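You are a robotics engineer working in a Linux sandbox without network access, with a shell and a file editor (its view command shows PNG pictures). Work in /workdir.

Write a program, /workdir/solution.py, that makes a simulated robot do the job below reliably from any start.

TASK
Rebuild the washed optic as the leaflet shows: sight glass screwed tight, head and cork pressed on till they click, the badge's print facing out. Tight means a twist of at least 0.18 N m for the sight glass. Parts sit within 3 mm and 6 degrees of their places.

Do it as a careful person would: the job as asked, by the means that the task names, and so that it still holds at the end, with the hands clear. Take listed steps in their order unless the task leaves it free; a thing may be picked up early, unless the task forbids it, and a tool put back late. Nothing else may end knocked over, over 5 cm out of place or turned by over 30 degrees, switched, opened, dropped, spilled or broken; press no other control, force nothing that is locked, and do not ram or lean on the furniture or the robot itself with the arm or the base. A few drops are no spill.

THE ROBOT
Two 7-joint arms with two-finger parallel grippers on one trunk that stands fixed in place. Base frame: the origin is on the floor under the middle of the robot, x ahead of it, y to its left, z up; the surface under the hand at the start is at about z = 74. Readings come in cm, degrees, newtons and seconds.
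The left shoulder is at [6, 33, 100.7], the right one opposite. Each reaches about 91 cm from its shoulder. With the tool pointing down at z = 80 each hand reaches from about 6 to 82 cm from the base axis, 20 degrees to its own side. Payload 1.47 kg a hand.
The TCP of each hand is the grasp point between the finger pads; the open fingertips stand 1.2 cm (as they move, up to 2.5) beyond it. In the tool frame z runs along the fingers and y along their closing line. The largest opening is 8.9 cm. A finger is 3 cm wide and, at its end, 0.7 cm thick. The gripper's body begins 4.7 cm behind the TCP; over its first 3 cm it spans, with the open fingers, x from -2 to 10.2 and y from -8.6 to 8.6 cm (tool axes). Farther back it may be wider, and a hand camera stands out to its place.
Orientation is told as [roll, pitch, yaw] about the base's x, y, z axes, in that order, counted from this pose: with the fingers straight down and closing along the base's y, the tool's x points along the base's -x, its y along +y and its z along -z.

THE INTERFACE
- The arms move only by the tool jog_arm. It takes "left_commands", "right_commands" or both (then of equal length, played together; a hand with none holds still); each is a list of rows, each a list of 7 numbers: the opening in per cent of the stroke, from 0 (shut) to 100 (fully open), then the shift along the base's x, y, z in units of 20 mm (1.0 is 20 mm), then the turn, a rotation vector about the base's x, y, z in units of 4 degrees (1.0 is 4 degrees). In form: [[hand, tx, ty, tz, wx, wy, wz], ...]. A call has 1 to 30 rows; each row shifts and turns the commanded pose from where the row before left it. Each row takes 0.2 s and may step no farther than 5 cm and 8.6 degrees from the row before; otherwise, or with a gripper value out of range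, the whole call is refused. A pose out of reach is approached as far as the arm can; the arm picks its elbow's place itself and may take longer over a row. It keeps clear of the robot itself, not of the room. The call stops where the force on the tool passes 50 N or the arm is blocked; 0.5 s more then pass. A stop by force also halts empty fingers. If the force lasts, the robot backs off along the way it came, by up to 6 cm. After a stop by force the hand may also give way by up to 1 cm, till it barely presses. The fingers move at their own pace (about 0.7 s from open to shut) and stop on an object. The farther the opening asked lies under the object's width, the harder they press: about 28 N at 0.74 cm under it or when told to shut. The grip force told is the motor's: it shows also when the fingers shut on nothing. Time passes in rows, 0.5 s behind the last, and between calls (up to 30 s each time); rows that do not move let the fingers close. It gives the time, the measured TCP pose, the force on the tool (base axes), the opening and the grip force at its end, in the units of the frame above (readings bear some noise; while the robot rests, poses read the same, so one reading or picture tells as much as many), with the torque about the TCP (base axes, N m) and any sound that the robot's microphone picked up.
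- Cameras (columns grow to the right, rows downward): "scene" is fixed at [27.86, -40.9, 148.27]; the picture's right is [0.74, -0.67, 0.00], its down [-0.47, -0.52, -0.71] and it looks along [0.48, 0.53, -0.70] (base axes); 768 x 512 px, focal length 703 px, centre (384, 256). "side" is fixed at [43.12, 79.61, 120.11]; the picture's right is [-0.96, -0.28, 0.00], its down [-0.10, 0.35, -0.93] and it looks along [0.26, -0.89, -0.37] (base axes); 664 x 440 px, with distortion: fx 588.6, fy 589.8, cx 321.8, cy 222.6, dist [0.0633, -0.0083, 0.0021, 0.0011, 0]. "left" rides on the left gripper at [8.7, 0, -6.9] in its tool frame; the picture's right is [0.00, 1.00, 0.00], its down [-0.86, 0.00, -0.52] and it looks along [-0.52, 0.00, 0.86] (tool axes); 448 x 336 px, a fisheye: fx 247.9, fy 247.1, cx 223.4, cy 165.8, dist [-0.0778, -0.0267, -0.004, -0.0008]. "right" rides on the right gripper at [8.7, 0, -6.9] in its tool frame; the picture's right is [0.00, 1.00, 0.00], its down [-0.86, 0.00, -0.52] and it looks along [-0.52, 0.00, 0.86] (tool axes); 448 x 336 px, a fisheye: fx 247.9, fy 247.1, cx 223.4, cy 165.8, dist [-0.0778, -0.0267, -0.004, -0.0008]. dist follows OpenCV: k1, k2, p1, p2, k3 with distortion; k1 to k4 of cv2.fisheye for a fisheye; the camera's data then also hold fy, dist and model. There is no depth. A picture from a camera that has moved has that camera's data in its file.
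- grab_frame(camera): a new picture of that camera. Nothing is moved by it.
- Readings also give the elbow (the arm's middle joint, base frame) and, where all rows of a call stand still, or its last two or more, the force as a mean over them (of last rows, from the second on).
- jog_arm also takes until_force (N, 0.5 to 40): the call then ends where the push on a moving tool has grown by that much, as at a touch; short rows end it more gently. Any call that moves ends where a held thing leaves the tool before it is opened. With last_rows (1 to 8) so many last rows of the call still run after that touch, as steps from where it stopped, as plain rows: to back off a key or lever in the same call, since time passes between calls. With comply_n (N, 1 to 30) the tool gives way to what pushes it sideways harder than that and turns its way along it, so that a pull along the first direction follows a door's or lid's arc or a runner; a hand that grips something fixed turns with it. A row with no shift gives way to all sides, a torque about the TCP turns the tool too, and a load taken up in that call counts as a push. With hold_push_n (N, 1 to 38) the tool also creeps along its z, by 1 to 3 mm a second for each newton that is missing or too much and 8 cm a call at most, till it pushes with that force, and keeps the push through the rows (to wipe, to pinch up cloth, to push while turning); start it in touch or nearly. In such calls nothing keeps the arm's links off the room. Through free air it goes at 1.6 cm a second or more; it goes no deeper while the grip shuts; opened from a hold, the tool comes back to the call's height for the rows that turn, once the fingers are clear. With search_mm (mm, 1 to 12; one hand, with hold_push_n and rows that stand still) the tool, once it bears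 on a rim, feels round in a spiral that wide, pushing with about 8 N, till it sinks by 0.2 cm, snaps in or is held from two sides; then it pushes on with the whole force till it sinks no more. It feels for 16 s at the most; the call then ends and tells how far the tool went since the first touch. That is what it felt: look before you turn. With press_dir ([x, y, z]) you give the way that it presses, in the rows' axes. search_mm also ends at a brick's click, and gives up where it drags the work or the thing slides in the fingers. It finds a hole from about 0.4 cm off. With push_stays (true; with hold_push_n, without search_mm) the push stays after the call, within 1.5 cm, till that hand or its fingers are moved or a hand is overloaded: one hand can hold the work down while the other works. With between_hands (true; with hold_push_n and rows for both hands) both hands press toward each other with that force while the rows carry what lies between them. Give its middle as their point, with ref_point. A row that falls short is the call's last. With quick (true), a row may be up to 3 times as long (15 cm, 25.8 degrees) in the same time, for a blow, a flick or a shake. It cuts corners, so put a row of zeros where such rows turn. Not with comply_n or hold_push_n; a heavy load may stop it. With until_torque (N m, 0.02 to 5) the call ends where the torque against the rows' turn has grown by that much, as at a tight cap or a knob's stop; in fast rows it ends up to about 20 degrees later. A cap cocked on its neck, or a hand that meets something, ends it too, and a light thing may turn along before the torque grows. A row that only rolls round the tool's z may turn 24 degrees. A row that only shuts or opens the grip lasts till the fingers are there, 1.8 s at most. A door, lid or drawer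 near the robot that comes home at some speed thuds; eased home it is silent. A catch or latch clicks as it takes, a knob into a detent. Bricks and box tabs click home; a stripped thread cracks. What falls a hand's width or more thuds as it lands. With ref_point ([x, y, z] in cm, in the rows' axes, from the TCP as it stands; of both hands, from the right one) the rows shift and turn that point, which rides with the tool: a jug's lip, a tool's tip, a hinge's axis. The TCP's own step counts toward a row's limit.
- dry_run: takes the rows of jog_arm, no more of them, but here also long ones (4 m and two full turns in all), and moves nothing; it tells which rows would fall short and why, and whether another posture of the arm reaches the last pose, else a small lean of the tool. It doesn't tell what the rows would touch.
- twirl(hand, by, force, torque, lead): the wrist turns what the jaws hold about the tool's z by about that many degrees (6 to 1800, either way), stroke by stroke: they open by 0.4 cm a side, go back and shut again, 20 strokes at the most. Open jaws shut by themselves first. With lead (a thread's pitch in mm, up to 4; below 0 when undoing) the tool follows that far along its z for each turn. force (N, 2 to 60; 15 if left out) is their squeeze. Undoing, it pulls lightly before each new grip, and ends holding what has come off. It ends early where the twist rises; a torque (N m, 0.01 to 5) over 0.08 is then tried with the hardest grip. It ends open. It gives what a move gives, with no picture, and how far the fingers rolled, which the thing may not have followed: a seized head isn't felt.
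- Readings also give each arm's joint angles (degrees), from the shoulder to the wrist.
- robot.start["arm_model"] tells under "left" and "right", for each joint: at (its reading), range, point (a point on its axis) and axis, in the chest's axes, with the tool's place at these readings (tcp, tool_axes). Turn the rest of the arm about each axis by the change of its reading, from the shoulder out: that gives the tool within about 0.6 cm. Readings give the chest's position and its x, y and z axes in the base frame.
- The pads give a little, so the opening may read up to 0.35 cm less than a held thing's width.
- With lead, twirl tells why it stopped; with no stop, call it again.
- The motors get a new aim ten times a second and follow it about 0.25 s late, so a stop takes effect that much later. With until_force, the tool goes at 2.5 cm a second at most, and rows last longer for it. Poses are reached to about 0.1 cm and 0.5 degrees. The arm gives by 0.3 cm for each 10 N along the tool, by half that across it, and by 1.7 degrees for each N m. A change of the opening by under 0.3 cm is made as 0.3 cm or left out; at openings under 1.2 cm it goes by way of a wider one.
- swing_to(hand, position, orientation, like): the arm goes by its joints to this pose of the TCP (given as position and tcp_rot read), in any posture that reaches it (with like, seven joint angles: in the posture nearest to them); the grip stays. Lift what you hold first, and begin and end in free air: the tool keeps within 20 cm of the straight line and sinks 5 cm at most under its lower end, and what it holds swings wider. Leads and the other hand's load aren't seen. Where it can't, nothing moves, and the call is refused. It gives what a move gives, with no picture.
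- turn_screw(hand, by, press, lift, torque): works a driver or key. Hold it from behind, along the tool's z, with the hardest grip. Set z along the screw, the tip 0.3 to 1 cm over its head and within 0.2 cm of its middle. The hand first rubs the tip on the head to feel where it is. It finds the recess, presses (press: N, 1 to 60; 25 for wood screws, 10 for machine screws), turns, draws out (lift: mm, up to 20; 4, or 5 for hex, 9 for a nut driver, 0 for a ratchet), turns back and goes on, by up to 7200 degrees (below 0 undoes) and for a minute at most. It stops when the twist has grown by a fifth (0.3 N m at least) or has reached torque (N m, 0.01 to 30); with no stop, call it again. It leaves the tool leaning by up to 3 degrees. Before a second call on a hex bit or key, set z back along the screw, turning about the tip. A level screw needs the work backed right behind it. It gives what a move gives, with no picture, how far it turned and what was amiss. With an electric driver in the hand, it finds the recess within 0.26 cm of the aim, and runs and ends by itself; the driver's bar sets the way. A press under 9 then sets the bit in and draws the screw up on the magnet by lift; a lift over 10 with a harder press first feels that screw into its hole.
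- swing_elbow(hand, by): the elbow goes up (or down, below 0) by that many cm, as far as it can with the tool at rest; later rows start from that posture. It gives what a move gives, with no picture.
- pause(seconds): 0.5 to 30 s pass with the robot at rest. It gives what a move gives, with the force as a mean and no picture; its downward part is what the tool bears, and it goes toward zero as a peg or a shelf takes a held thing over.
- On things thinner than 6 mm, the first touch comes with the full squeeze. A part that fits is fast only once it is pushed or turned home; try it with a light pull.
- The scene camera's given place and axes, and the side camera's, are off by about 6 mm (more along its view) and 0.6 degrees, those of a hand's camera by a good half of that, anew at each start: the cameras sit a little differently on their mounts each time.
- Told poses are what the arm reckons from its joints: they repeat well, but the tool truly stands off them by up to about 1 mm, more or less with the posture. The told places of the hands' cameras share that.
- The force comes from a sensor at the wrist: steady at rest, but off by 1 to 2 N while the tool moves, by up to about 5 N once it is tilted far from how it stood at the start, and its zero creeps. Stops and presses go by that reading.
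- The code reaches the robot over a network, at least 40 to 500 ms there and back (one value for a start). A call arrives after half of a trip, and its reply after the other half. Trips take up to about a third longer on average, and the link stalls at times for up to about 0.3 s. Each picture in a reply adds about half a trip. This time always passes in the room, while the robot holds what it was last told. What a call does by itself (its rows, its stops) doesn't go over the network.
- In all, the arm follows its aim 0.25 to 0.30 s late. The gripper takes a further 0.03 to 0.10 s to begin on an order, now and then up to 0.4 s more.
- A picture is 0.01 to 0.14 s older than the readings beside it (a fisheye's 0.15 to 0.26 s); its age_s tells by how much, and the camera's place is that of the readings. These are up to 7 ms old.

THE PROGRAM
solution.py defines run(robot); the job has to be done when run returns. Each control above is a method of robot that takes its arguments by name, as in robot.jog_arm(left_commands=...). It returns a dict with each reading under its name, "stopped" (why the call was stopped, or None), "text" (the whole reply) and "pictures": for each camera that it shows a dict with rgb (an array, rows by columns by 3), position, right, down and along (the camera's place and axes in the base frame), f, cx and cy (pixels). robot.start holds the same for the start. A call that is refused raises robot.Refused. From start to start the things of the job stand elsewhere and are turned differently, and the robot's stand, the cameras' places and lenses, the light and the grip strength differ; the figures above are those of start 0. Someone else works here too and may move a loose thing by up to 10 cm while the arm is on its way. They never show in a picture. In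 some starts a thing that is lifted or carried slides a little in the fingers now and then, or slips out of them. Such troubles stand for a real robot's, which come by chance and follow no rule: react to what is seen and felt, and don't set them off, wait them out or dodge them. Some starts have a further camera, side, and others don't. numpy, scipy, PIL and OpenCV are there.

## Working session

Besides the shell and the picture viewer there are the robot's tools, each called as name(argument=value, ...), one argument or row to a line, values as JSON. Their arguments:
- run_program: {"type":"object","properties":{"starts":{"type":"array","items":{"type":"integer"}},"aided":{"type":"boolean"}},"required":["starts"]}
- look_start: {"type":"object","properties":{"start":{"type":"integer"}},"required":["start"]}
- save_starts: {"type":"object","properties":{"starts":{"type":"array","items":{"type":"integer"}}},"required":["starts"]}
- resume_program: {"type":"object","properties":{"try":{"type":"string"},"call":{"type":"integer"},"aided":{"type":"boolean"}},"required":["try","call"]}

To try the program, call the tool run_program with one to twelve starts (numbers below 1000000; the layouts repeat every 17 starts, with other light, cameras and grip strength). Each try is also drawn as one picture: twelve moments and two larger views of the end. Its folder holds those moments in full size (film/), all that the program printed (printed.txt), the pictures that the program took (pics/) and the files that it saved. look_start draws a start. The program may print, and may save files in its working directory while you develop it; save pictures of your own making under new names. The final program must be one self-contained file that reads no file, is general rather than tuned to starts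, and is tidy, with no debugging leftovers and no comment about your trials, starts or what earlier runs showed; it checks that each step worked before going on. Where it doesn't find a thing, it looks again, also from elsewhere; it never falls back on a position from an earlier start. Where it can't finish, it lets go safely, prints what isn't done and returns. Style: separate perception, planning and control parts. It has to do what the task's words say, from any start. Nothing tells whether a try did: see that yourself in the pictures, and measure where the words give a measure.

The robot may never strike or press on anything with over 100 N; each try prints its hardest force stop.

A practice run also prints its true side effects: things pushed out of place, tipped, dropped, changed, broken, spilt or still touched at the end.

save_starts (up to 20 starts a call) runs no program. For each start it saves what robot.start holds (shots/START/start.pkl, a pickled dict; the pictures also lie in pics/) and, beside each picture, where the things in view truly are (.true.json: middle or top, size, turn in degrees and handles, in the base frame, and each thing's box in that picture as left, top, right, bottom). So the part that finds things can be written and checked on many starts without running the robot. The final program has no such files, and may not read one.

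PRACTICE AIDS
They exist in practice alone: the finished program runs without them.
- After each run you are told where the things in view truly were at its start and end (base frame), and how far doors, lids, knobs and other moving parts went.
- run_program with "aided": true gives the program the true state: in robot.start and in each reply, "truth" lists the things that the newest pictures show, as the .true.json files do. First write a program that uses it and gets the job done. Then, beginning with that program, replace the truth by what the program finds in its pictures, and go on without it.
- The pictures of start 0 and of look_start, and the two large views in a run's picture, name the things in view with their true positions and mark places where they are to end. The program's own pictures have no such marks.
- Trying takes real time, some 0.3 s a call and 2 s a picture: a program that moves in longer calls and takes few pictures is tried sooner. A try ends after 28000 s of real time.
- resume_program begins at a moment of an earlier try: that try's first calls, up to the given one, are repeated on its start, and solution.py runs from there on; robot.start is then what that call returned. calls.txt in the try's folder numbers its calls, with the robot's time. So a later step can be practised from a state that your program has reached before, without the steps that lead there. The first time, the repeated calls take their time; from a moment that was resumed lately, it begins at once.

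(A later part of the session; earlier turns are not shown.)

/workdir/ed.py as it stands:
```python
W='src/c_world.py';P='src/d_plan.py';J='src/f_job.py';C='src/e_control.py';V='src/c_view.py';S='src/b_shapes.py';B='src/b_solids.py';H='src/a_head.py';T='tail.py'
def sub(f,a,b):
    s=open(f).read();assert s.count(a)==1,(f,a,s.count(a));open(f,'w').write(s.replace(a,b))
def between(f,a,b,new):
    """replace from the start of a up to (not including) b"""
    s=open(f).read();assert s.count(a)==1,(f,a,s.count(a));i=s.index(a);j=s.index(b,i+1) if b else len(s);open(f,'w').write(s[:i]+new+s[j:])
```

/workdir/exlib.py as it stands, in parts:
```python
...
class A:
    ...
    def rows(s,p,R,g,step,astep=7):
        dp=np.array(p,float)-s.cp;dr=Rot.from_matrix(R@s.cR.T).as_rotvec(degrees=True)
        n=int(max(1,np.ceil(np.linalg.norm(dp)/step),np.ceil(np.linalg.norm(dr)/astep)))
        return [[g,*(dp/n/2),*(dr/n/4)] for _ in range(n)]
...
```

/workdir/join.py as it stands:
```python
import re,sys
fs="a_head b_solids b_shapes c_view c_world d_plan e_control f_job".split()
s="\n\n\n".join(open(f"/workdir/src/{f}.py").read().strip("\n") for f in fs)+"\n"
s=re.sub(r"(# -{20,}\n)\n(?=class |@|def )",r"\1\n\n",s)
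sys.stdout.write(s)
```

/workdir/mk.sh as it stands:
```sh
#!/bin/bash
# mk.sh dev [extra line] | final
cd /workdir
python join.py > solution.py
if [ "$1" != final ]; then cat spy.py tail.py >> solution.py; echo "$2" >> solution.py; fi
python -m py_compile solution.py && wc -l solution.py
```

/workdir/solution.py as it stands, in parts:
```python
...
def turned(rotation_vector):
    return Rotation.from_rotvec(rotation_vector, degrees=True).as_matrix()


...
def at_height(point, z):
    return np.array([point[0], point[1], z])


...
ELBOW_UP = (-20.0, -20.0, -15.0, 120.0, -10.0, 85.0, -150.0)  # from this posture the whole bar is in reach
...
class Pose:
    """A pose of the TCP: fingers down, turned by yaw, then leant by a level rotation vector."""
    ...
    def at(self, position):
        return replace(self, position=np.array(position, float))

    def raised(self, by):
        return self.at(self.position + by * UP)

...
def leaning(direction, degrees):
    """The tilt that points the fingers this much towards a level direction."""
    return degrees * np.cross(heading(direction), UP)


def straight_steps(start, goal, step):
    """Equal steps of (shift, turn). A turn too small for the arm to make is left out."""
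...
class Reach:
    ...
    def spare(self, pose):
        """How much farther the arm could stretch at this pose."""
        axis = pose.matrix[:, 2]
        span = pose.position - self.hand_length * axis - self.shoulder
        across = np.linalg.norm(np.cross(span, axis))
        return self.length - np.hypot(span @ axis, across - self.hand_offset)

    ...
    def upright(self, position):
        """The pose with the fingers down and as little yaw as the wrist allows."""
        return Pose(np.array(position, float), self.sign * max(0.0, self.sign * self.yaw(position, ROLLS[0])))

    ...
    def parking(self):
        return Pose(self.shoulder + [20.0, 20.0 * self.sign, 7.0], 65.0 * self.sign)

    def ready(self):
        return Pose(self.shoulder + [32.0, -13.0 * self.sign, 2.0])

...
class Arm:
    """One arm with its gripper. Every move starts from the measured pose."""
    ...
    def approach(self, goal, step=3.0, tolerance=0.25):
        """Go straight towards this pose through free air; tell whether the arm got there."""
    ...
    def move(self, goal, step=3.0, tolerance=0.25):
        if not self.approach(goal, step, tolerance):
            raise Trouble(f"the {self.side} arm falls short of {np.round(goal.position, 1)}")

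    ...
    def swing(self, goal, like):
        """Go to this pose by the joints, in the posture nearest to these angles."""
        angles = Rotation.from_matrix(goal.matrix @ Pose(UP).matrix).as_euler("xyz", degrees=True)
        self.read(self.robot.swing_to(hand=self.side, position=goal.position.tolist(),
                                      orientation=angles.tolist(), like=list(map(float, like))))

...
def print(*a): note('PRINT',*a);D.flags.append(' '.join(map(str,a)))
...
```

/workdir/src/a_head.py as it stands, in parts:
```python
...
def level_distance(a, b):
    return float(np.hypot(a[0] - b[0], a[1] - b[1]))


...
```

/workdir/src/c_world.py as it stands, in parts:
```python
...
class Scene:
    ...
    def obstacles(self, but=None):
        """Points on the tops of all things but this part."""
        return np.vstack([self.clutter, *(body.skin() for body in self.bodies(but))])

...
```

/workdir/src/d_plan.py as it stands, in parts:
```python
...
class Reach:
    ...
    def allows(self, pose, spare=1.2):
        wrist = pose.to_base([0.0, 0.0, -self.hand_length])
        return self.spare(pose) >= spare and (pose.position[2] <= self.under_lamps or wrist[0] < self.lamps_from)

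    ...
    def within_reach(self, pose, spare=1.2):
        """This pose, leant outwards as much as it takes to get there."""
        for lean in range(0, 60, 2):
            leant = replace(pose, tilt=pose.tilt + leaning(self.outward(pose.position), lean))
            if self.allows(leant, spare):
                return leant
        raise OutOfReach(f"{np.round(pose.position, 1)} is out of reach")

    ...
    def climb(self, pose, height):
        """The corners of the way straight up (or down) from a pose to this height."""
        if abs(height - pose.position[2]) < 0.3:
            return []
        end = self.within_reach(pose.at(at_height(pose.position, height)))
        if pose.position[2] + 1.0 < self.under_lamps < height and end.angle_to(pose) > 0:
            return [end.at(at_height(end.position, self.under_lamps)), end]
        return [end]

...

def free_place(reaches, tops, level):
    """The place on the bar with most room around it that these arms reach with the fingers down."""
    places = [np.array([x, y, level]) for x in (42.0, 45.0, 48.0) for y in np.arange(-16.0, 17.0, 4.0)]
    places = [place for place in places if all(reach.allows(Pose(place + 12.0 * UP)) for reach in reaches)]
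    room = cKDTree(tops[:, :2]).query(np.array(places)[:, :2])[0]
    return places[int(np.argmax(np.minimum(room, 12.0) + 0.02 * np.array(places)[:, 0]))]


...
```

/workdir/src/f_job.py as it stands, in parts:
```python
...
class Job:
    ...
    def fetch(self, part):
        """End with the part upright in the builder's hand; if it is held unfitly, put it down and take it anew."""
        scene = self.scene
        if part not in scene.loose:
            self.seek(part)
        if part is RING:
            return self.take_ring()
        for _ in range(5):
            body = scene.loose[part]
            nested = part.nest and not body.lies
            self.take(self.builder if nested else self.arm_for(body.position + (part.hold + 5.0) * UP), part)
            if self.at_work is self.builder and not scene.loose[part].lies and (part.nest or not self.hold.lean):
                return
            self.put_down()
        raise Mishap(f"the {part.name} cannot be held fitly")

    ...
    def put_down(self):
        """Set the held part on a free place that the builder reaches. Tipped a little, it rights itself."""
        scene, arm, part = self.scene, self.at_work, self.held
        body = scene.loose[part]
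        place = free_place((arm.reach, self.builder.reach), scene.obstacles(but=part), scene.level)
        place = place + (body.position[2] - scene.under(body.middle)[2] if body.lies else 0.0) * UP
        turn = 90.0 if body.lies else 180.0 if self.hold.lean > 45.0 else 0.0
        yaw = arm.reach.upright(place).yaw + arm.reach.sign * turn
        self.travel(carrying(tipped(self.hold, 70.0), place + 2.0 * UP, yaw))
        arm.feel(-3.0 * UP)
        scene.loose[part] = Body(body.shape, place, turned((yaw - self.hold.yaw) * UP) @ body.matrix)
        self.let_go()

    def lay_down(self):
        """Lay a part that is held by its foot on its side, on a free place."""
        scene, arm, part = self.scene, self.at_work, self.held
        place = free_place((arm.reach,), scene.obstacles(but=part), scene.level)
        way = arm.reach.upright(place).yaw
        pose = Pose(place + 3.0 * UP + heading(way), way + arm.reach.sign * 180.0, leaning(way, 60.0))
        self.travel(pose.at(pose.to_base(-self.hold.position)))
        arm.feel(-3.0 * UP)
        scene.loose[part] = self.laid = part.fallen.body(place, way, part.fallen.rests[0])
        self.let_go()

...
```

run_program(
  starts=[85,86,76,88],
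  aided=true,
)

```text
start 85: the program ran to its end; ended at 992 s after 534 calls; force stops 0; side effects: none; picture: runs/076_start85/film.png
truly, at the start (base frame, cm): sealing ring middle [63.5, 26.2, 77.2], turned 91.0 degrees; valve spindle middle [69.5, 20.0, 78.3], turned 90.0 degrees; coil spring middle [63.7, 20.0, 77.7], turned 90.0 degrees; measure badge middle [69.5, 25.6, 76.2], turned -90.0 degrees; sight glass middle [65.2, -12.3, 76.1], turned -94.0 degrees; optic head middle [73.6, 8.0, 76.2], turned -17.0 degrees; cork sleeve middle [80.1, 3.7, 75.2], turned 122.0 degrees; tasting glass middle [58.0, -20.5, 77.5], turned 90.0 degrees
truly, at the end (base frame, cm): sealing ring middle [61.6, 8.0, 81.8], turned -12.0 degrees; valve spindle middle [61.5, 8.0, 82.1], turned 83.0 degrees; coil spring middle [61.5, 8.0, 83.5], turned 62.0 degrees; measure badge middle [56.9, 8.0, 81.7], turned -90.0 degrees; sight glass middle [61.5, 8.0, 84.1], turned -17.0 degrees; optic head middle [61.5, 8.0, 87.7], turned -57.0 degrees; cork sleeve middle [61.5, 8.0, 88.4], turned 179.0 degrees; thumb nut middle [62.0, 55.0, 91.2], turned -90.0 degrees; top cover middle [62.0, 60.0, 90.5], turned -90.0 degrees; thumb nut middle [62.0, 65.0, 91.2], turned -90.0 degrees; steel barrel middle [62.0, 60.0, 83.7], turned -90.0 degrees; piston middle [62.0, 60.0, 87.6], turned -90.0 degrees
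992s taps {'spindle': 1} ['head True 90.11', 'Once more: a part has left the fingers.', 'Once more: the fingers have missed the cork.', 'Once more: the cork has been moved.', 'cork True 90.20', 'The optic is rebuilt.']

start 86: the program ran to its end; ended at 1062 s after 603 calls; force stops 0; side effects: none; picture: runs/076_start86/film.png
truly, at the start (base frame, cm): sealing ring middle [64.2, 19.6, 77.1], turned 115.0 degrees; valve spindle middle [69.5, 15.0, 78.3], turned 90.0 degrees; coil spring middle [63.7, 15.0, 77.7], turned 90.0 degrees; measure badge middle [69.5, 20.6, 76.2], turned -90.0 degrees; sight glass middle [53.0, 0.8, 76.1], turned 68.0 degrees; optic head middle [73.2, 5.1, 76.2], turned 42.0 degrees; cork sleeve middle [58.4, -5.8, 75.2], turned 101.0 degrees; tasting glass middle [58.0, -25.5, 77.5], turned 90.0 degrees; tasting glass middle [66.8, -25.5, 77.5], turned 90.0 degrees; tasting glass middle [75.6, -25.5, 77.5], turned 90.0 degrees; red miniature middle [75.5, -34.0, 79.3], turned -90.0 degrees
truly, at the end (base frame, cm): sealing ring middle [61.5, 3.0, 81.8], turned 15.0 degrees; valve spindle middle [61.5, 3.0, 82.1], turned 91.0 degrees; coil spring middle [61.5, 3.0, 83.5], turned 90.0 degrees; measure badge middle [56.9, 3.0, 81.7], turned -90.0 degrees; sight glass middle [61.5, 3.0, 84.1], turned 51.0 degrees; optic head middle [61.5, 3.0, 87.7], turned 34.0 degrees; cork sleeve middle [61.5, 3.0, 88.4], turned 18.0 degrees; thumb nut middle [62.0, 50.0, 91.2], turned -90.0 degrees; thumb nut middle [62.0, 60.0, 91.2], turned -90.0 degrees; top cover middle [62.0, 55.0, 90.5], turned -90.0 degrees; steel barrel middle [62.0, 55.0, 83.7], turned -90.0 degrees; piston middle [62.0, 55.0, 87.6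], turned -90.0 degrees
1062s taps {'cork': 5, 'badge': 1} ['SLID valve spindle [-0.06 -0.04  1.01]', 'SLID valve spindle [ 0.   -0.05  0.98]', 'Once more: the fingers have missed the head.', 'Once more: the head has been moved.', 'head True 90.16', 'cork False 90.39', 'cork False 92.11', 'cork False 92.11', 'cork False 92.09', 'cork False 92.11', 'inv True 2.16', 'Once more: the cork was upside down.', 'cork True 90.58', 'The optic is rebuilt.']

start 76: the program ran to its end; ended at 1014 s after 553 calls; force stops 0; side effects: none; picture: runs/076_start76/film.png
truly, at the start (base frame, cm): sealing ring middle [58.7, 6.8, 77.1], turned 79.0 degrees; valve spindle middle [64.5, 0.0, 78.3], turned 90.0 degrees; coil spring middle [58.7, 0.0, 77.7], turned 90.0 degrees; measure badge middle [64.5, 5.6, 76.2], turned -90.0 degrees; sight glass middle [67.8, -5.4, 76.1], turned 64.0 degrees; optic head middle [68.1, -15.6, 76.2], turned 18.0 degrees; cork sleeve middle [51.0, -3.4, 75.2], turned 94.0 degrees; thumb nut middle [57.0, 35.0, 91.2], turned -90.0 degrees; tasting glass middle [53.0, -40.5, 77.5], turned 90.0 degrees; top cover middle [57.0, 40.0, 90.5], turned -90.0 degrees; tasting glass middle [61.8, -40.5, 77.5], turned 90.0 degrees; thumb nut middle [57.0, 45.0, 91.2], turned -90.0 degrees; steel barrel middle [57.0, 40.0, 83.7], turned -90.0 degrees; piston middle [57.0, 40.0, 87.6], turned -90.0 degrees
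truly, at the end (base frame, cm): sealing ring middle [56.5, -12.0, 81.8], turned 168.0 degrees; valve spindle middle [56.5, -12.0, 82.1], turned 90.0 degrees; coil spring middle [56.5, -11.9, 83.5], turned 90.0 degrees; measure badge middle [51.9, -12.0, 81.7], turned -90.0 degrees; sight glass middle [56.5, -12.0, 84.1], turned 95.0 degrees; optic head middle [56.5, -12.0, 87.7], turned 107.0 degrees; cork sleeve middle [56.5, -12.0, 88.4], turned 178.0 degrees; thumb nut middle [57.0, 45.0, 91.2], turned -90.0 degrees; top cover middle [57.0, 40.0, 90.5], turned -90.0 degrees; thumb nut middle [57.0, 35.0, 91.2], turned -90.0 degrees; steel barrel middle [57.0, 40.0, 83.7], turned -90.0 degrees; piston middle [57.0, 40.0, 87.6], turned -90.0 degrees; tasting glass middle [53.0, -40.5, 77.5], turned 90.0 degrees; valve cage middle [57.0, 40.0, 78.7], turned -90.0 degrees
1014s taps {'cork': 1, 'badge': 3} ['head True 90.12', 'Once more: a part has left the fingers.', 'Once more: the fingers have missed the cork.', 'Once more: the cork has been moved.', 'Once more: a part has left the fingers.', 'cork False 90.35', 'cork True 92.13', 'search', 'The optic is rebuilt.']

start 88: the program ran to its end; ended at 1174 s after 638 calls; force stops 0; side effects: none; picture: runs/076_start88/film.png
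truly, at the start (base frame, cm): sealing ring middle [68.7, 20.8, 77.2], turned 90.0 degrees; valve spindle middle [74.5, 15.0, 78.3], turned 90.0 degrees; coil spring middle [68.7, 15.0, 77.7], turned 90.0 degrees; measure badge middle [74.5, 20.6, 76.2], turned -90.0 degrees; sight glass middle [60.4, -4.8, 76.1], turned 44.0 degrees; optic head middle [78.2, -1.0, 76.2], turned -165.0 degrees; cork sleeve middle [66.5, -13.8, 75.2], turned -28.0 degrees; thumb nut middle [67.0, 60.0, 91.2], turned -90.0 degrees; top cover middle [67.0, 55.0, 90.5], turned -90.0 degrees; thumb nut middle [67.0, 50.0, 91.2], turned -90.0 degrees; tasting glass middle [63.0, -25.5, 77.5], turned 90.0 degrees; steel barrel middle [67.0, 55.0, 83.7], turned -90.0 degrees; piston middle [67.0, 55.0, 87.6], turned -90.0 degrees
truly, at the end (base frame, cm): sealing ring middle [66.5, 3.1, 81.8], turned 75.0 degrees; valve spindle middle [66.5, 3.1, 82.1], turned 0.0 degrees; coil spring middle [66.5, 3.0, 83.5], turned 90.0 degrees; measure badge middle [74.5, 20.6, 76.2], turned -90.0 degrees; sight glass middle [66.5, 3.0, 84.1], turned -18.0 degrees; optic head middle [66.5, 3.0, 87.7], turned -69.0 degrees; cork sleeve middle [47.9, -16.2, 75.2], turned 94.0 degrees; tasting glass middle [63.0, -25.5, 77.5], turned 90.0 degrees; tasting glass middle [71.8, -25.5, 77.5], turned 90.0 degrees; tasting glass middle [80.6, -25.5, 77.5], turned 90.0 degrees; flight board middle [66.0, -50.0, 75.1], turned -90.0 degrees; thumb nut middle [67.0, 50.0, 91.2], turned -90.0 degrees; red miniature middle [80.5, -34.0, 79.3], turned -90.0 degrees; thumb nut middle [67.0, 60.0, 91.2], turned -90.0 degrees; top cover middle [67.0, 55.0, 90.5], turned -90.0 degrees
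1174s taps {} ['Once more: the fingers have missed the head.', 'Once more: the head has been moved.', 'head True 90.17', 'cork False 90.40', 'cork False 92.20', 'cork False 92.16', 'cork False 92.17', 'cork False 92.17', 'inv True 2.2', 'Once more: the cork was upside down.', 'Once more: a part has left the fingers.', 'SLID cork [-0.45  0.09  0.03]', 'Stopped: the right arm falls short of [ 38.  -20.   94.4]. Not fitted: cork, badge.', 'The hand is not clear: the right arm falls short of [ 38.  -20.   94.4].']
```

```bash
cd /workdir && for s in 85 76 88; do echo == $s; grep -n "left the tool" -B4 -A3 runs/076_start$s/calls.log | cut -c1-210 | tail -24; done; echo; tail -42 runs/076_start88/calls.log | cut -c1-220
```

```text
== 85
411-357 690s l grab {'camera': 'left'} ->  
412-#   inhand lift [ 0.13 -0.09  0.01] tilt 94 w 2.16 g 27.8 
413-358 692s l jog_ 5r g1.00 d[0.0,0.0,12.54] t[0.0,0.0,0.0]  -> [48.24,-7.6,94.22] [-0.1,-4.0,-177.2] F[0.3,0.1,-0.7] w2.16 g28.2 
414-359 695s l jog_ 11r g1.00 d[-1.09,-0.4,0.01] t[1.5,-74.0,-2.1]  -> [47.16,-8.07,94.3] [1.0,70.3,-179.1] F[-0.5,0.3,-1.1] w2.16 g28.3 
415:360 697s l jog_ 6r g1.00 d[-0.01,0.07,-15.48] t[0.0,0.0,0.0]  -> [47.17,-7.96,78.78] [1.0,70.2,-179.1] F[-0.5,0.2,-0.7] w0.95 g0.1 ['stopped in row 6 (left hand): the held thing left the tool; the commanded
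416-# PRINT Once more: a part has left the fingers.
417-361 698s l jog_ 1r g3.60 d[0.0,0.0,0.0] t[0.0,0.0,0.0]  -> [47.17,-7.93,78.78] [0.9,70.2,-179.1] F[-0.4,0.5,-0.8] w3.55 g0.1 
418-362 700s l jog_ 4r g3.60 d[0.0,0.0,4.0] t[0.0,0.0,0.0]  -> [47.17,-7.94,82.78] [0.8,70.2,-179.2] F[-0.1,0.4,-0.8] w3.55 g0.1 
== 76
311-269 541s r jog_ 4r g1.00 d[0.0,0.0,4.0] t[0.0,0.0,0.0]  -> [45.33,15.93,81.74] [0.1,-3.6,-177.9] F[-0.5,0.0,0.4] w2.15 g28.0 
312-#   took right yaw 180 lean 90 [-1.73  0.    2.33]
313-270 541s l grab {'camera': 'right'} ->  
314-#   inhand lift [ 0.01 -0.02  0.09] tilt 94 w 2.15 g 28.0 
315:271 543s r jog_ 5r g1.00 d[0.0,0.0,12.48] t[0.0,0.0,0.0]  -> [45.36,15.97,91.85] [0.1,-3.6,-177.9] F[-0.4,0.1,0.5] w0.93 g0.1 ['stopped in row 5 (right hand): the held thing left the tool; the commanded pos
316-# PRINT Once more: a part has left the fingers.
317-272 544s r jog_ 1r g3.60 d[0.0,0.0,0.0] t[0.0,0.0,0.0]  -> [45.33,15.97,91.91] [0.1,-3.6,-177.8] F[-0.4,0.0,0.5] w3.59 g0.0 
318-273 546s r jog_ 4r g3.60 d[0.0,0.0,4.0] t[0.0,0.0,0.0]  -> [45.32,15.92,95.92] [0.0,-3.6,-177.8] F[-0.4,-0.1,0.3] w3.59 g0.1 
--
456-395 758s r jog_ 4r g1.00 d[0.0,0.0,4.0] t[0.0,0.0,0.0]  -> [45.93,8.64,82.42] [0.1,-0.1,0.0] F[-0.5,0.0,0.9] w2.04 g26.5 
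457-#   took right yaw 0 lean 0 [-0.    0.    3.42]
458-396 758s l grab {'camera': 'right'} ->  
459-#   inhand lift [-0.07  0.06  0.  ] tilt 0 w 2.04 g 26.5 
460:397 760s r jog_ 5r g1.00 d[0.0,0.0,12.89] t[0.0,0.0,0.0]  -> [45.92,8.64,90.92] [0.2,-0.2,0.0] F[-0.4,-0.1,1.0] w1.0 g0.1 ['stopped in row 4 (right hand): the held thing left the tool; the commanded pose is
461-# PRINT Once more: a part has left the fingers.
462-398 761s r jog_ 1r g3.60 d[0.0,0.0,0.0] t[0.0,0.0,0.0]  -> [45.91,8.66,90.92] [0.1,-0.2,0.0] F[-0.7,-0.1,1.2] w3.59 g0.0 
463-399 763s r jog_ 4r g3.60 d[0.0,0.0,4.0] t[0.0,0.0,0.0]  -> [45.93,8.6,94.94] [0.2,-0.2,0.0] F[-0.5,-0.1,1.0] w3.59 g0.0 
== 88
481-419 797s l jog_ 4r g1.55 d[0.08,-0.09,0.6] t[0.5,0.3,0.0]  -> [66.46,2.95,92.14] [0.6,0.2,0.1] F[0.0,-1.1,35.0] w1.43 g7.1 
482-420 798s l jog_ 4r g1.55 d[0.09,-0.13,0.6] t[-0.2,-0.2,0.0]  -> [66.46,2.93,92.15] [0.9,0.4,0.1] F[0.6,-0.9,27.8] w1.43 g6.0 
483-421 800s l jog_ 4r g1.55 d[0.12,-0.13,0.6] t[-0.5,-0.4,0.0]  -> [66.46,2.94,92.16] [0.6,0.4,0.0] F[0.3,-0.1,21.4] w1.41 g5.2 
484-422 801s l jog_ 4r g1.55 d[0.11,-0.11,0.6] t[-0.2,-0.4,0.0]  -> [66.47,2.92,92.18] [0.6,0.6,0.0] F[-0.6,0.4,14.0] w1.32 g3.2 
485:423 804s l jog_ 4r g1.55 d[0.09,-0.09,0.6] t[-0.2,-0.6,0.0]  -> [66.45,2.88,92.2] [0.8,0.3,-0.2] F[0.0,-0.1,0.9] w1.56 g0.1 ['stopped in row 4 (left hand): the held thing left the tool; the commanded pose i
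486-#   press False 92.2
487-424 804s l jog_ 1r g3.60 d[0.0,0.0,0.0] t[0.0,0.0,0.0]  -> [66.44,2.88,92.18] [0.8,0.3,-0.2] F[0.1,0.0,0.0] w3.56 g0.1 
488-425 805s l jog_ 1r g3.60 d[0.02,0.1,1.98] t[-0.8,-0.3,0.2]  -> [66.43,2.98,94.02] [0.0,-0.1,-0.1] F[0.2,0.0,-0.4] w3.56 g0.0 
--
611-#   took left yaw 180 lean 90 [-1.76 -0.    2.35]
612-535 988s l grab {'camera': 'left'} ->  
613-#   inhand lift [ 0.02 -0.05  0.07] tilt 94 w 2.09 g 28.4 
614-536 990s l jog_ 5r g1.00 d[0.0,0.0,12.51] t[0.0,0.0,0.0]  -> [48.57,-15.94,94.17] [-0.1,-3.7,-179.0] F[0.3,-0.4,-0.7] w1.72 g1.9 
615:537 990s l jog_ 11r g1.00 d[-1.42,-0.06,0.1] t[0.5,-73.7,-0.8]  -> [48.58,-15.96,94.29] [-0.3,-2.0,-179.0] F[0.5,0.0,-0.4] w0.97 g0.1 ['heard: thud','stopped in row 1 (left hand): the held thing left the to
616-# PRINT Once more: a part has left the fingers.
617-538 991s l jog_ 1r g3.60 d[0.0,0.0,0.0] t[0.0,0.0,0.0]  -> [48.57,-15.98,94.3] [-0.3,-2.0,-179.0] F[0.3,-0.1,-0.5] w3.56 g0.0 
618-539 993s l jog_ 4r g3.60 d[0.0,0.0,4.0] t[0.0,0.0,0.0]  -> [48.58,-15.96,98.24] [-0.3,-2.0,-179.0] F[0.3,0.0,-0.3] w3.56 g0.1 

602 1110s r jog_ 3r g3.60 d[0.0,0.0,-8.37] t[0.0,0.0,0.0]  -> [37.97,-20.09,94.26] [-0.3,-0.2,0.0] F[0.6,0.1,-1.2] w3.61 g0.0 
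603 1116s r jog_ 26r g3.60 d[20.27,0.8,0.1] t[0.6,-0.3,-180.3]  -> [58.24,-19.31,94.3] [0.2,0.0,180.0] F[0.4,-0.3,-0.4] w3.61 g0.0 
604 1117s r jog_ 3r g3.60 d[0.0,0.02,-7.25] t[0.0,0.0,0.0]  -> [58.25,-19.21,87.02] [0.3,-0.1,-179.9] F[1.0,0.0,-1.0] w3.61 g0.1 
605 1117s l grab {'camera': 'right'} ->  
606 1119s r jog_ 3r g3.60 d[0.0,0.0,7.34] t[0.0,0.0,0.0]  -> [58.28,-19.26,94.4] [0.3,-0.1,-179.9] F[0.5,-0.2,-1.1] w3.61 g0.0 
607 1122s r jog_ 13r g3.60 d[-0.04,-0.03,-0.04] t[0.4,0.1,89.6]  -> [58.25,-19.29,94.41] [0.2,0.1,-90.6] F[0.4,0.2,-1.2] w3.61 g0.1 
608 1123s r jog_ 3r g3.60 d[-0.01,0.0,-7.36] t[0.0,0.0,0.0]  -> [58.15,-19.19,86.97] [0.1,0.1,-90.6] F[0.4,0.1,-1.0] w3.61 g0.1 
609 1123s l grab {'camera': 'right'} ->  
610 1125s r jog_ 3r g3.60 d[0.0,0.0,7.39] t[0.0,0.0,0.0]  -> [58.2,-19.27,94.44] [0.2,0.1,-90.7] F[0.5,0.0,-1.2] w3.61 g0.0 
611 1128s r jog_ 13r g3.60 d[0.04,-0.02,-0.08] t[-0.3,0.1,90.4]  -> [58.24,-19.22,94.28] [-0.3,0.3,0.0] F[0.3,0.4,-1.2] w3.61 g0.0 
612 1129s r jog_ 3r g3.60 d[0.0,-0.07,-7.23] t[0.0,0.0,0.0]  -> [58.19,-19.27,87.05] [-0.3,0.1,-0.2] F[0.6,0.1,-0.8] w3.61 g0.1 
613 1129s l grab {'camera': 'right'} ->  
#   fallen [ 58.24 -19.29] [(0.8, 173, 94), (0.73, -7, 94)] [-0.12  0.09  0.07] tilt 93 93.8
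614 1134s r jog_ 3r g3.00 d[0.0,0.0,7.31] t[0.0,0.0,0.0]  -> [58.25,-19.35,94.39] [-0.3,0.0,-0.2] F[0.6,-0.1,-1.2] w2.99 g0.0 
615 1135s r jog_ 2r g3.00 d[-1.77,0.56,-0.03] t[0.0,-3.8,-7.1]  -> [56.42,-18.7,94.36] [0.2,-3.6,-7.3] F[0.8,0.1,-1.1] w2.99 g0.1 
616 1137s r jog_ 5r g3.00 d[0.06,-0.09,-12.66] t[0.0,0.0,0.0]  -> [56.51,-18.74,81.69] [0.2,-3.6,-7.2] F[0.6,0.1,-0.9] w2.99 g0.1 
617 1139s r jog_ 4r g3.00 d[-0.03,-0.05,-0.99] t[0.0,0.0,0.0]  -> [56.45,-18.84,80.71] [0.2,-3.6,-7.2] F[0.6,0.2,-1.0] w2.99 g0.1 
618 1141s r jog_ 7r g3.00 d[0.03,0.05,-3.41] t[0.0,0.0,0.0] {'until_force': 4.0} -> [56.53,-18.76,77.22] [0.2,-3.6,-7.3] F[0.8,0.1,-0.9] w2.99 g0.1 
619 1142s r jog_ 6r g3.00 d[-0.05,-0.03,-0.52] t[0.0,0.0,0.0] {'until_force': 2.5} -> [56.39,-18.75,76.69] [0.2,-3.6,-7.2] F[0.7,0.0,-1.2] w2.99 g0.2 
620 1144s r jog_ 1r g1.00 d[0.0,0.0,0.0] t[0.0,0.0,0.0]  -> [56.45,-18.73,76.71] [0.2,-3.6,-7.2] F[0.7,0.3,-1.2] w2.0 g24.2 
621 1145s r jog_ 4r g1.00 d[0.0,0.0,1.0] t[0.0,0.0,0.0] {'until_force': 10.0} -> [56.52,-18.78,77.74] [0.2,-3.6,-7.2] F[0.8,0.1,-1.3] w2.0 g23.7 
622 1147s r jog_ 4r g1.00 d[0.0,0.0,4.0] t[0.0,0.0,0.0]  -> [56.41,-18.81,81.75] [0.1,-3.6,-7.3] F[0.7,0.0,-1.3] w2.0 g23.8 
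#   took right yaw 180 lean 90 [-1.75 -0.    2.84]
623 1147s l grab {'camera': 'right'} ->  
#   inhand lift [-0.45  0.09  0.03] tilt 93 w 2.0 g 23.8 SLID
624 1149s r jog_ 5r g1.00 d[0.0,0.0,13.01] t[0.0,0.0,0.0]  -> [56.39,-18.82,94.7] [0.2,-3.5,-7.2] F[0.6,0.2,-1.2] w2.0 g24.2 
625 1155s r jog_ 27r g1.00 d[-9.07,2.82,0.06] t[97.9,-66.8,-130.7]  -> [47.22,-16.07,94.69] [-0.6,69.7,179.8] F[1.8,0.3,-1.8] w2.0 g23.8 
626 1157s r jog_ 6r g1.00 d[0.1,0.07,-15.38] t[-0.2,-0.3,-0.4]  -> [47.4,-16.07,79.33] [-0.3,70.0,179.4] F[1.8,0.4,-1.9] w2.0 g23.7 
627 1160s r jog_ 20r g1.00 d[0.0,0.0,-3.0] t[0.0,0.0,0.0] {'until_force': 2.5} -> [47.35,-15.99,78.03] [-0.4,70.0,179.4] F[1.7,0.5,-1.1] w2.0 g24.1 ['stopped in row 11 (rig']
628 1160s r jog_ 1r g3.60 d[0.0,0.0,0.0] t[0.0,0.0,0.0]  -> [47.35,-15.99,78.03] [-0.4,70.0,179.4] F[1.6,0.4,-1.5] w3.56 g0.0 
629 1162s r jog_ 4r g3.60 d[0.0,0.0,4.0] t[0.0,0.0,0.0]  -> [47.38,-16.0,82.04] [-0.3,70.0,179.4] F[1.6,0.3,-1.9] w3.56 g0.2 
630 1164s r jog_ 5r g3.60 d[0.0,0.0,12.32] t[0.0,0.0,0.0]  -> [47.41,-16.0,94.33] [-0.4,69.8,179.4] F[1.5,0.6,-1.8] w3.56 g0.0 
631 1168s r jog_ 28r g3.60 d[-9.41,-4.01,0.03] t[-96.7,70.0,138.9]  -> [42.06,-18.19,94.23] [30.8,-4.8,-81.4] F[0.9,1.0,-1.7] w3.56 g0.0 
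632 1168s r jog_ 13r g3.60 d[-4.06,-1.82,0.13] t[-21.6,30.9,76.2]  -> [42.06,-18.2,94.21] [31.0,-4.9,-81.5] F[1.1,0.8,-1.5] w3.56 g0.0 
633 1169s r jog_ 13r g3.60 d[-4.06,-1.81,0.15] t[-21.6,31.2,76.2]  -> [42.06,-18.2,94.22] [31.0,-4.9,-81.5] F[1.1,0.9,-1.6] w3.56 g0.1 
634 1170s r jog_ 13r g3.60 d[-4.06,-1.81,0.14] t[-21.6,31.2,76.2]  -> [42.06,-18.2,94.22] [31.0,-4.9,-81.5] F[1.1,0.9,-1.5] w3.56 g0.0 
# PRINT Stopped: the right arm falls short of [ 38.  -20.   94.4]. Not fitted: cork, badge.
635 1171s r jog_ 13r g3.60 d[-4.06,-1.81,0.14] t[-21.6,31.2,76.2]  -> [42.06,-18.2,94.22] [31.0,-4.9,-81.5] F[1.2,0.8,-1.6] w3.56 g0.1 
636 1172s r jog_ 13r g3.60 d[-4.06,-1.81,0.14] t[-21.6,31.2,76.2]  -> [42.06,-18.2,94.22] [31.0,-4.9,-81.5] F[1.2,0.9,-1.6] w3.56 g0.1 
637 1173s r jog_ 13r g3.60 d[-4.06,-1.81,0.14] t[-21.6,31.2,76.2]  -> [42.06,-18.2,94.22] [31.0,-4.9,-81.5] F[1.2,0.8,-1.5] w3.56 g0.1 
638 1174s r jog_ 13r g3.60 d[-4.06,-1.81,0.14] t[-21.6,31.2,76.2]  -> [42.06,-18.2,94.22] [31.0,-4.9,-81.5] F[1.0,1.0,-1.6] w3.56 g0.1 
# PRINT The hand is not clear: the right arm falls short of [ 38.  -20.   94.4].
```

```bash
cd /workdir && cat > x_blk.py <<'EOF'

def run(robot):
    arm = Arm(robot, "right"); arm.opening = 3.6
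    print(arm.joints, robot.start["arm_model"]["right"]["range"] if "arm_model" in robot.start else "")
    def dry(poses):
        steps = []; p = arm.pose
        for q in poses:
            steps += straight_steps(p, q, 3.0); p = q
        from scipy.spatial.transform import Rotation as R
        k = int(np.ceil(len(steps)/30)); rows=[]
        for i in range(0, len(steps), k):
            s = sum(a for a,_ in steps[i:i+k]); M=np.eye(3)
            for _,t in steps[i:i+k]: M = turned(t) @ M
            rows.append([40.0, *map(float, s/2), *map(float, R.from_matrix(M).as_rotvec(degrees=True)/4)])
        print(robot.dry_run(right_commands=rows)["text"][:700])
    goal = Pose(np.array([38., -20., 94.4]))
    dry([goal])
    dry([Pose(arm.position, arm.pose.yaw), goal])
    for q in [Pose(arm.position, arm.pose.yaw), goal]:
        print(arm.approach(q), arm.joints)
EOF
./mk.sh final >/dev/null; cat x_blk.py >> solution.py
```

```text
(no output)
```

resume_program(
  try="076_start88",
  call=630,
)

```text
start 88: the program ran to its end; ended at 1172 s after 7 calls; force stops 0; side effects: none; picture: runs/077_start88/film.png
truly, at the start (base frame, cm): sealing ring middle [68.7, 20.8, 77.2], turned 90.0 degrees; valve spindle middle [74.5, 15.0, 78.3], turned 90.0 degrees; coil spring middle [68.7, 15.0, 77.7], turned 90.0 degrees; measure badge middle [74.5, 20.6, 76.2], turned -90.0 degrees; sight glass middle [60.4, -4.8, 76.1], turned 44.0 degrees; optic head middle [78.2, -1.0, 76.2], turned -165.0 degrees; cork sleeve middle [66.5, -13.8, 75.2], turned -28.0 degrees; thumb nut middle [67.0, 60.0, 91.2], turned -90.0 degrees; top cover middle [67.0, 55.0, 90.5], turned -90.0 degrees; thumb nut middle [67.0, 50.0, 91.2], turned -90.0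 degrees; tasting glass middle [63.0, -25.5, 77.5], turned 90.0 degrees; steel barrel middle [67.0, 55.0, 83.7], turned -90.0 degrees; piston middle [67.0, 55.0, 87.6], turned -90.0 degrees
truly, at the end (base frame, cm): sealing ring middle [66.5, 3.1, 81.8], turned 75.0 degrees; valve spindle middle [66.5, 3.1, 82.1], turned 0.0 degrees; coil spring middle [66.5, 3.0, 83.5], turned 90.0 degrees; measure badge middle [74.5, 20.6, 76.2], turned -90.0 degrees; sight glass middle [66.5, 3.0, 84.1], turned -18.0 degrees; optic head middle [66.5, 3.0, 87.7], turned -69.0 degrees; cork sleeve middle [47.9, -16.2, 75.2], turned 94.0 degrees; tasting glass middle [63.0, -25.5, 77.5], turned 90.0 degrees; tasting glass middle [71.8, -25.5, 77.5], turned 90.0 degrees; tasting glass middle [80.6, -25.5, 77.5], turned 90.0 degrees; red miniature middle [80.5, -34.0, 79.3], turned -90.0 degrees; flight board middle [66.0, -50.0, 75.1], turned -90.0 degrees; thumb nut middle [67.0, 50.0, 91.2], turned -90.0 degrees; thumb nut middle [67.0, 60.0, 91.2], turned -90.0 degrees; top cover middle [67.0, 55.0, 90.5], turned -90.0 degrees
[-67.6 -22.7 115.7 162.9  46.3 -50.2  10. ] [[-175.0, 175.0], [-116.0, 118.0], [-175.0, 175.0], [-3.0, 181.0], [-175.0, 175.0], [-95.0, 178.0], [-175.0, 175.0]]
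right hand would fall short: row 16, 17, 18, 19, 20, 21, 22, 23, 24, 25, 26, 27, 28 (row 16: joint 6, 7 at its end (1 is at the shoulder); short by 0.1 cm and 3.0 degrees; another posture of the arm reaches the last pose)
right hand would fall short: row 11, 12, 13, 14, 15, 16, 17, 18 (row 11: joint 6, 7 at its end (1 is at the shoulder); short by 0.3 cm and 8.0 degrees; another posture of the arm reaches the last pose)
True [ -22.4   50.5   80.5   90.5  129.7  -82.3 -117.9]
False [ -31.1   67.8  103.   108.4  114.3  -94.2 -175.5]
```

```bash
cd /workdir && cat > x_lean.py <<'EOF'

def run(robot):
    np.set_printoptions(precision=0, suppress=True)
    arms = [Arm(robot, s) for s in ("left", "right")]
    for arm in reversed(arms):
        arm.swing(arm.reach.parking(), like=ELBOW_UP)
    arm = arms[1]; r = arm.reach
    print(r.length, r.hand_length)
    for x, y in [(48,16),(42,16),(48,8),(42,8),(48,0),(42,0),(48,-8),(42,-8),(48,-16),(42,-16)]:
        arm.move(r.ready()); j0 = arm.joints
        place = np.array([x, y, 94.3]); way = r.upright(place).yaw
        flat = Pose(place, way + 180 * r.sign); leant = replace(flat, tilt=leaning(way, 70.0))
        out = []
        for q in (flat, leant, leant.raised(-14), leant, flat, r.ready()):
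            ok = arm.approach(q); out.append((ok, arm.joints))
            if not ok: break
        print(x, y, round(way), [o for o, _ in out].count(True), round(r.spare(leant)), *[j for _, j in out[1:3]], out[-1][1])
        if not ok or abs(arm.joints - j0).max() > 40:
            arm.approach(arm.pose.at(at_height(arm.position, 106)))
            arm.swing(r.ready(), like=j0); print('  swung', arm.joints)
EOF
./mk.sh final >/dev/null; cat x_lean.py >> solution.py
```

```text
(no output)
```

run_program(
  starts=[88],
  aided=true,
)

```text
start 88: the program ran to its end; ended at 238 s after 77 calls; force stops 0; side effects: none; picture: runs/078_start88/film.png
truly, at the start (base frame, cm): sealing ring middle [68.7, 20.8, 77.2], turned 90.0 degrees; valve spindle middle [74.5, 15.0, 78.3], turned 90.0 degrees; coil spring middle [68.7, 15.0, 77.7], turned 90.0 degrees; measure badge middle [74.5, 20.6, 76.2], turned -90.0 degrees; sight glass middle [60.4, -4.8, 76.1], turned 44.0 degrees; optic head middle [78.2, -1.0, 76.2], turned -165.0 degrees; cork sleeve middle [66.5, -13.8, 75.2], turned -28.0 degrees; thumb nut middle [67.0, 60.0, 91.2], turned -90.0 degrees; top cover middle [67.0, 55.0, 90.5], turned -90.0 degrees; thumb nut middle [67.0, 50.0, 91.2], turned -90.0 degrees; tasting glass middle [63.0, -25.5, 77.5], turned 90.0 degrees; steel barrel middle [67.0, 55.0, 83.7], turned -90.0 degrees; piston middle [67.0, 55.0, 87.6], turned -90.0 degrees
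truly, at the end (base frame, cm): sealing ring middle [68.7, 20.8, 77.2], turned 90.0 degrees; valve spindle middle [74.5, 15.0, 78.3], turned 90.0 degrees; coil spring middle [68.7, 15.0, 77.7], turned 90.0 degrees; measure badge middle [74.5, 20.6, 76.2], turned -90.0 degrees; sight glass middle [60.4, -4.8, 76.1], turned 44.0 degrees; optic head middle [78.2, -1.0, 76.2], turned -165.0 degrees; cork sleeve middle [66.5, -13.8, 75.2], turned -28.0 degrees; tasting glass middle [63.0, -25.5, 77.5], turned 90.0 degrees; tasting glass middle [71.8, -25.5, 77.5], turned 90.0 degrees; thumb nut middle [67.0, 50.0, 91.2], turned -90.0 degrees; thumb nut middle [67.0, 60.0, 91.2], turned -90.0 degrees; top cover middle [67.0, 55.0, 90.5], turned -90.0 degrees
64.88245923061663 24.678868
48 16 0 6 19 [ 65.  25.  -1. 108. -92.  58. 129.] [ 66.  43.  -1. 104. -99.  59. 145.] [  14.  -26.    7.  132.    4.   74. -161.]
42 16 0 6 22 [ 62.  22.  11. 113. -90.  67. 131.] [ 64.  40.  10. 109. -98.  68. 146.] [  13.  -26.    8.  132.    4.   74. -161.]
48 8 0 6 27 [  47.   15.   14.  123. -100.   58.  134.] [  49.   34.   13.  120. -111.   65.  151.] [  12.  -26.    8.  132.    4.   74. -162.]
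42 8 0 6 29 [ 38.  12.  32. 129. -96.  66. 135.] [  43.   34.   27.  126. -109.   75.  152.] [  13.  -26.    8.  132.    4.   74. -162.]
48 0 0 6 33 [  22.    4.   32.  137. -107.   54.  139.] [  25.   30.   30.  134. -122.   71.  154.] [  11.  -26.    9.  132.    5.   74. -162.]
42 0 0 6 37 [-31. -51.  82. 145. -70.  10. 133.] [-46. -68. 106. 137. -84.   6. 170.] [  11.  -26.    9.  132.    4.   74. -162.]
48 -8 0 6 40 [-48. -70.  84. 157. -26. -23.  95.] [-66. -71. 128. 148.  41. -35.  56.] [ -75.   61.  127.  128.  -45.   97. -114.]
  swung [  13.  -26.    8.  132.    3.   74. -161.]
42 -8 0 6 43 [-29. -66.  88. 165.   6. -12.  72.] [-41. -81. 119. 159.  16. -21.  91.] [  14.  -26.    7.  132.    3.   74. -161.]
48 -16 0 6 44 [-54. -57.  90. 168.   2. -37.  62.] [-70. -79. 124. 159.  21. -48.  79.] [  18.  -26.    3.  132.    2.   74. -159.]
42 -16 0 6 49 [  23.  -29.   16.  166. -119.   36.  147.] [  25.   10.   21.  163. -132.   68.  172.] [  77.  -38.  -42.  130.  -25.   80. -134.]
  swung [  20.  -26.    2.  132.    1.   74. -159.]
```

```bash
cd /workdir && cat > e3.py <<'EOF'
from ed import *
sub(P,'''        end = self.within_reach(pose.at(at_height(pose.position, height)))
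''','''        end = self.within_reach(pose.at(at_height(pose.position, height)))
        if end.lean > 45.0 and self.allows(Pose(end.position)):  # a hand that is laid over comes up before it turns
            return [end, Pose(end.position, end.yaw)]
''')
sub(P,'''def free_place(reaches, tops, level):
    """The place on the bar with most room around it that these arms reach with the fingers down."""
''','''def free_place(reaches, tops, level, laid_over):
    """The place on the bar with most room around it that these arms reach with the fingers down.

    To lay its hand over, the first arm needs room between wrist and shoulder.
    """
''')
sub(P,'''    room = cKDTree(tops[:, :2]).query''','''    if laid_over:
        places = [place for place in places if level_distance(place, reaches[0].shoulder) > 54.0]
    room = cKDTree(tops[:, :2]).query''')
sub(J,'''        body = scene.loose[part]
        place = free_place((arm.reach, self.builder.reach), scene.obstacles(but=part), scene.level)
''','''        body, laid_over = scene.loose[part], self.hold.lean > 45.0
        place = free_place((arm.reach, self.builder.reach), scene.obstacles(but=part), scene.level, laid_over)
''')
sub(J,'''180.0 if self.hold.lean > 45.0 else 0.0
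''','''180.0 if laid_over else 0.0
''')
sub(J,'''free_place((arm.reach,), scene.obstacles(but=part), scene.level)''','''free_place((arm.reach,), scene.obstacles(but=part), scene.level, laid_over=True)''')
EOF
python e3.py; grep -h "fallen\|inhand lift.*tilt 9" runs/076_start*/log.txt | cut -c1-150
```

```text
520   fallen [45. 16.] [(0.77, -179, 94), (0.69, 2, 94)] [-0.03 -0.05  0.04] tilt 93 93.8
541   inhand lift [ 0.01 -0.02  0.09] tilt 94 w 2.15 g 28.0 
596   fallen [58.8  5.6] [(0.63, 92, 94)] [ 9.86 -9.54  2.24] tilt 93 93.8
614   fallen [52.4 17.6] [(0.74, -146, 94), (0.65, 34, 94)] [-0.1  -0.04  0.04] tilt 93 93.8
631   fallen [44.12 15.85] [] None
660   fallen [52.99 17.56] [(0.79, -148, 94), (0.67, 32, 94)] [ 0.05 -0.05  0.04] tilt 93 93.8
679   inhand lift [0.02 0.01 0.1 ] tilt 94 w 2.07 g 27.7 
813   fallen [51.2 -4. ] [] None
828   fallen [46.4  8.4] [] None
842   fallen [58.8  5.6] [(0.64, 93, 94), (0.63, -85, 94)] [16.83 -0.85  2.04] tilt 0 93.8
668   fallen [48. -8.] [(0.81, -179, 94), (0.72, 3, 94)] [-0.07 -0.02  0.02] tilt 93 93.8
690   inhand lift [ 0.13 -0.09  0.01] tilt 94 w 2.16 g 27.8 
756   fallen [41.6 -7.6] [(0.77, 167, 94), (0.69, -13, 94)] [-0.08 -0.16  0.02] tilt 93 93.8
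772   fallen [47.06 -7.75] [(0.86, 164, 94), (0.7, -16, 94)] [-0.04 -0.05  0.02] tilt 93 93.8
795   fallen [41.46 -8.05] [(0.8, 167, 94), (0.7, -11, 94)] [-0.07 -0.15  0.02] tilt 93 93.8
812   inhand lift [-0.05 -0.01 -0.04] tilt 94 w 2.07 g 27.0 
611   fallen [ 48. -12.] [(0.82, -179, 94), (0.75, 2, 94)] [ 0.05 -0.01  0.04] tilt 93 93.8
631   inhand lift [0.08 0.01 0.07] tilt 93 w 2.16 g 27.9 
897   fallen [ 48. -12.] [(0.82, 179, 94), (0.82, -2, 94)] [ 0.18 -0.09  0.04] tilt 93 93.8
917   inhand lift [-0.05 -0.01  0.04] tilt 94 w 2.08 g 28.2 
686   fallen [ 48. -16.] [(0.8, -179, 94), (0.72, 3, 94)] [-0.06 -0.03  0.07] tilt 93 93.8
708   inhand lift [ 0.04 -0.11  0.12] tilt 94 w 2.16 g 28.0 
967   fallen [ 48. -16.] [(0.81, -179, 94), (0.79, 1, 94)] [ 0.02 -0.07  0.07] tilt 93 93.8
988   inhand lift [ 0.02 -0.05  0.07] tilt 94 w 2.09 g 28.4 
1054   fallen [ 66.4 -13.6] [] None
1068   fallen [ 57.2 -19.2] [(0.72, 166, 94)] [-0.05 -0.19  0.07] tilt 93 93.8
1093   fallen [ 47.36 -15.96] [] None
1129   fallen [ 58.24 -19.29] [(0.8, 173, 94), (0.73, -7, 94)] [-0.12  0.09  0.07] tilt 93 93.8
1147   inhand lift [-0.45  0.09  0.03] tilt 93 w 2.0 g 23.8 SLID
```

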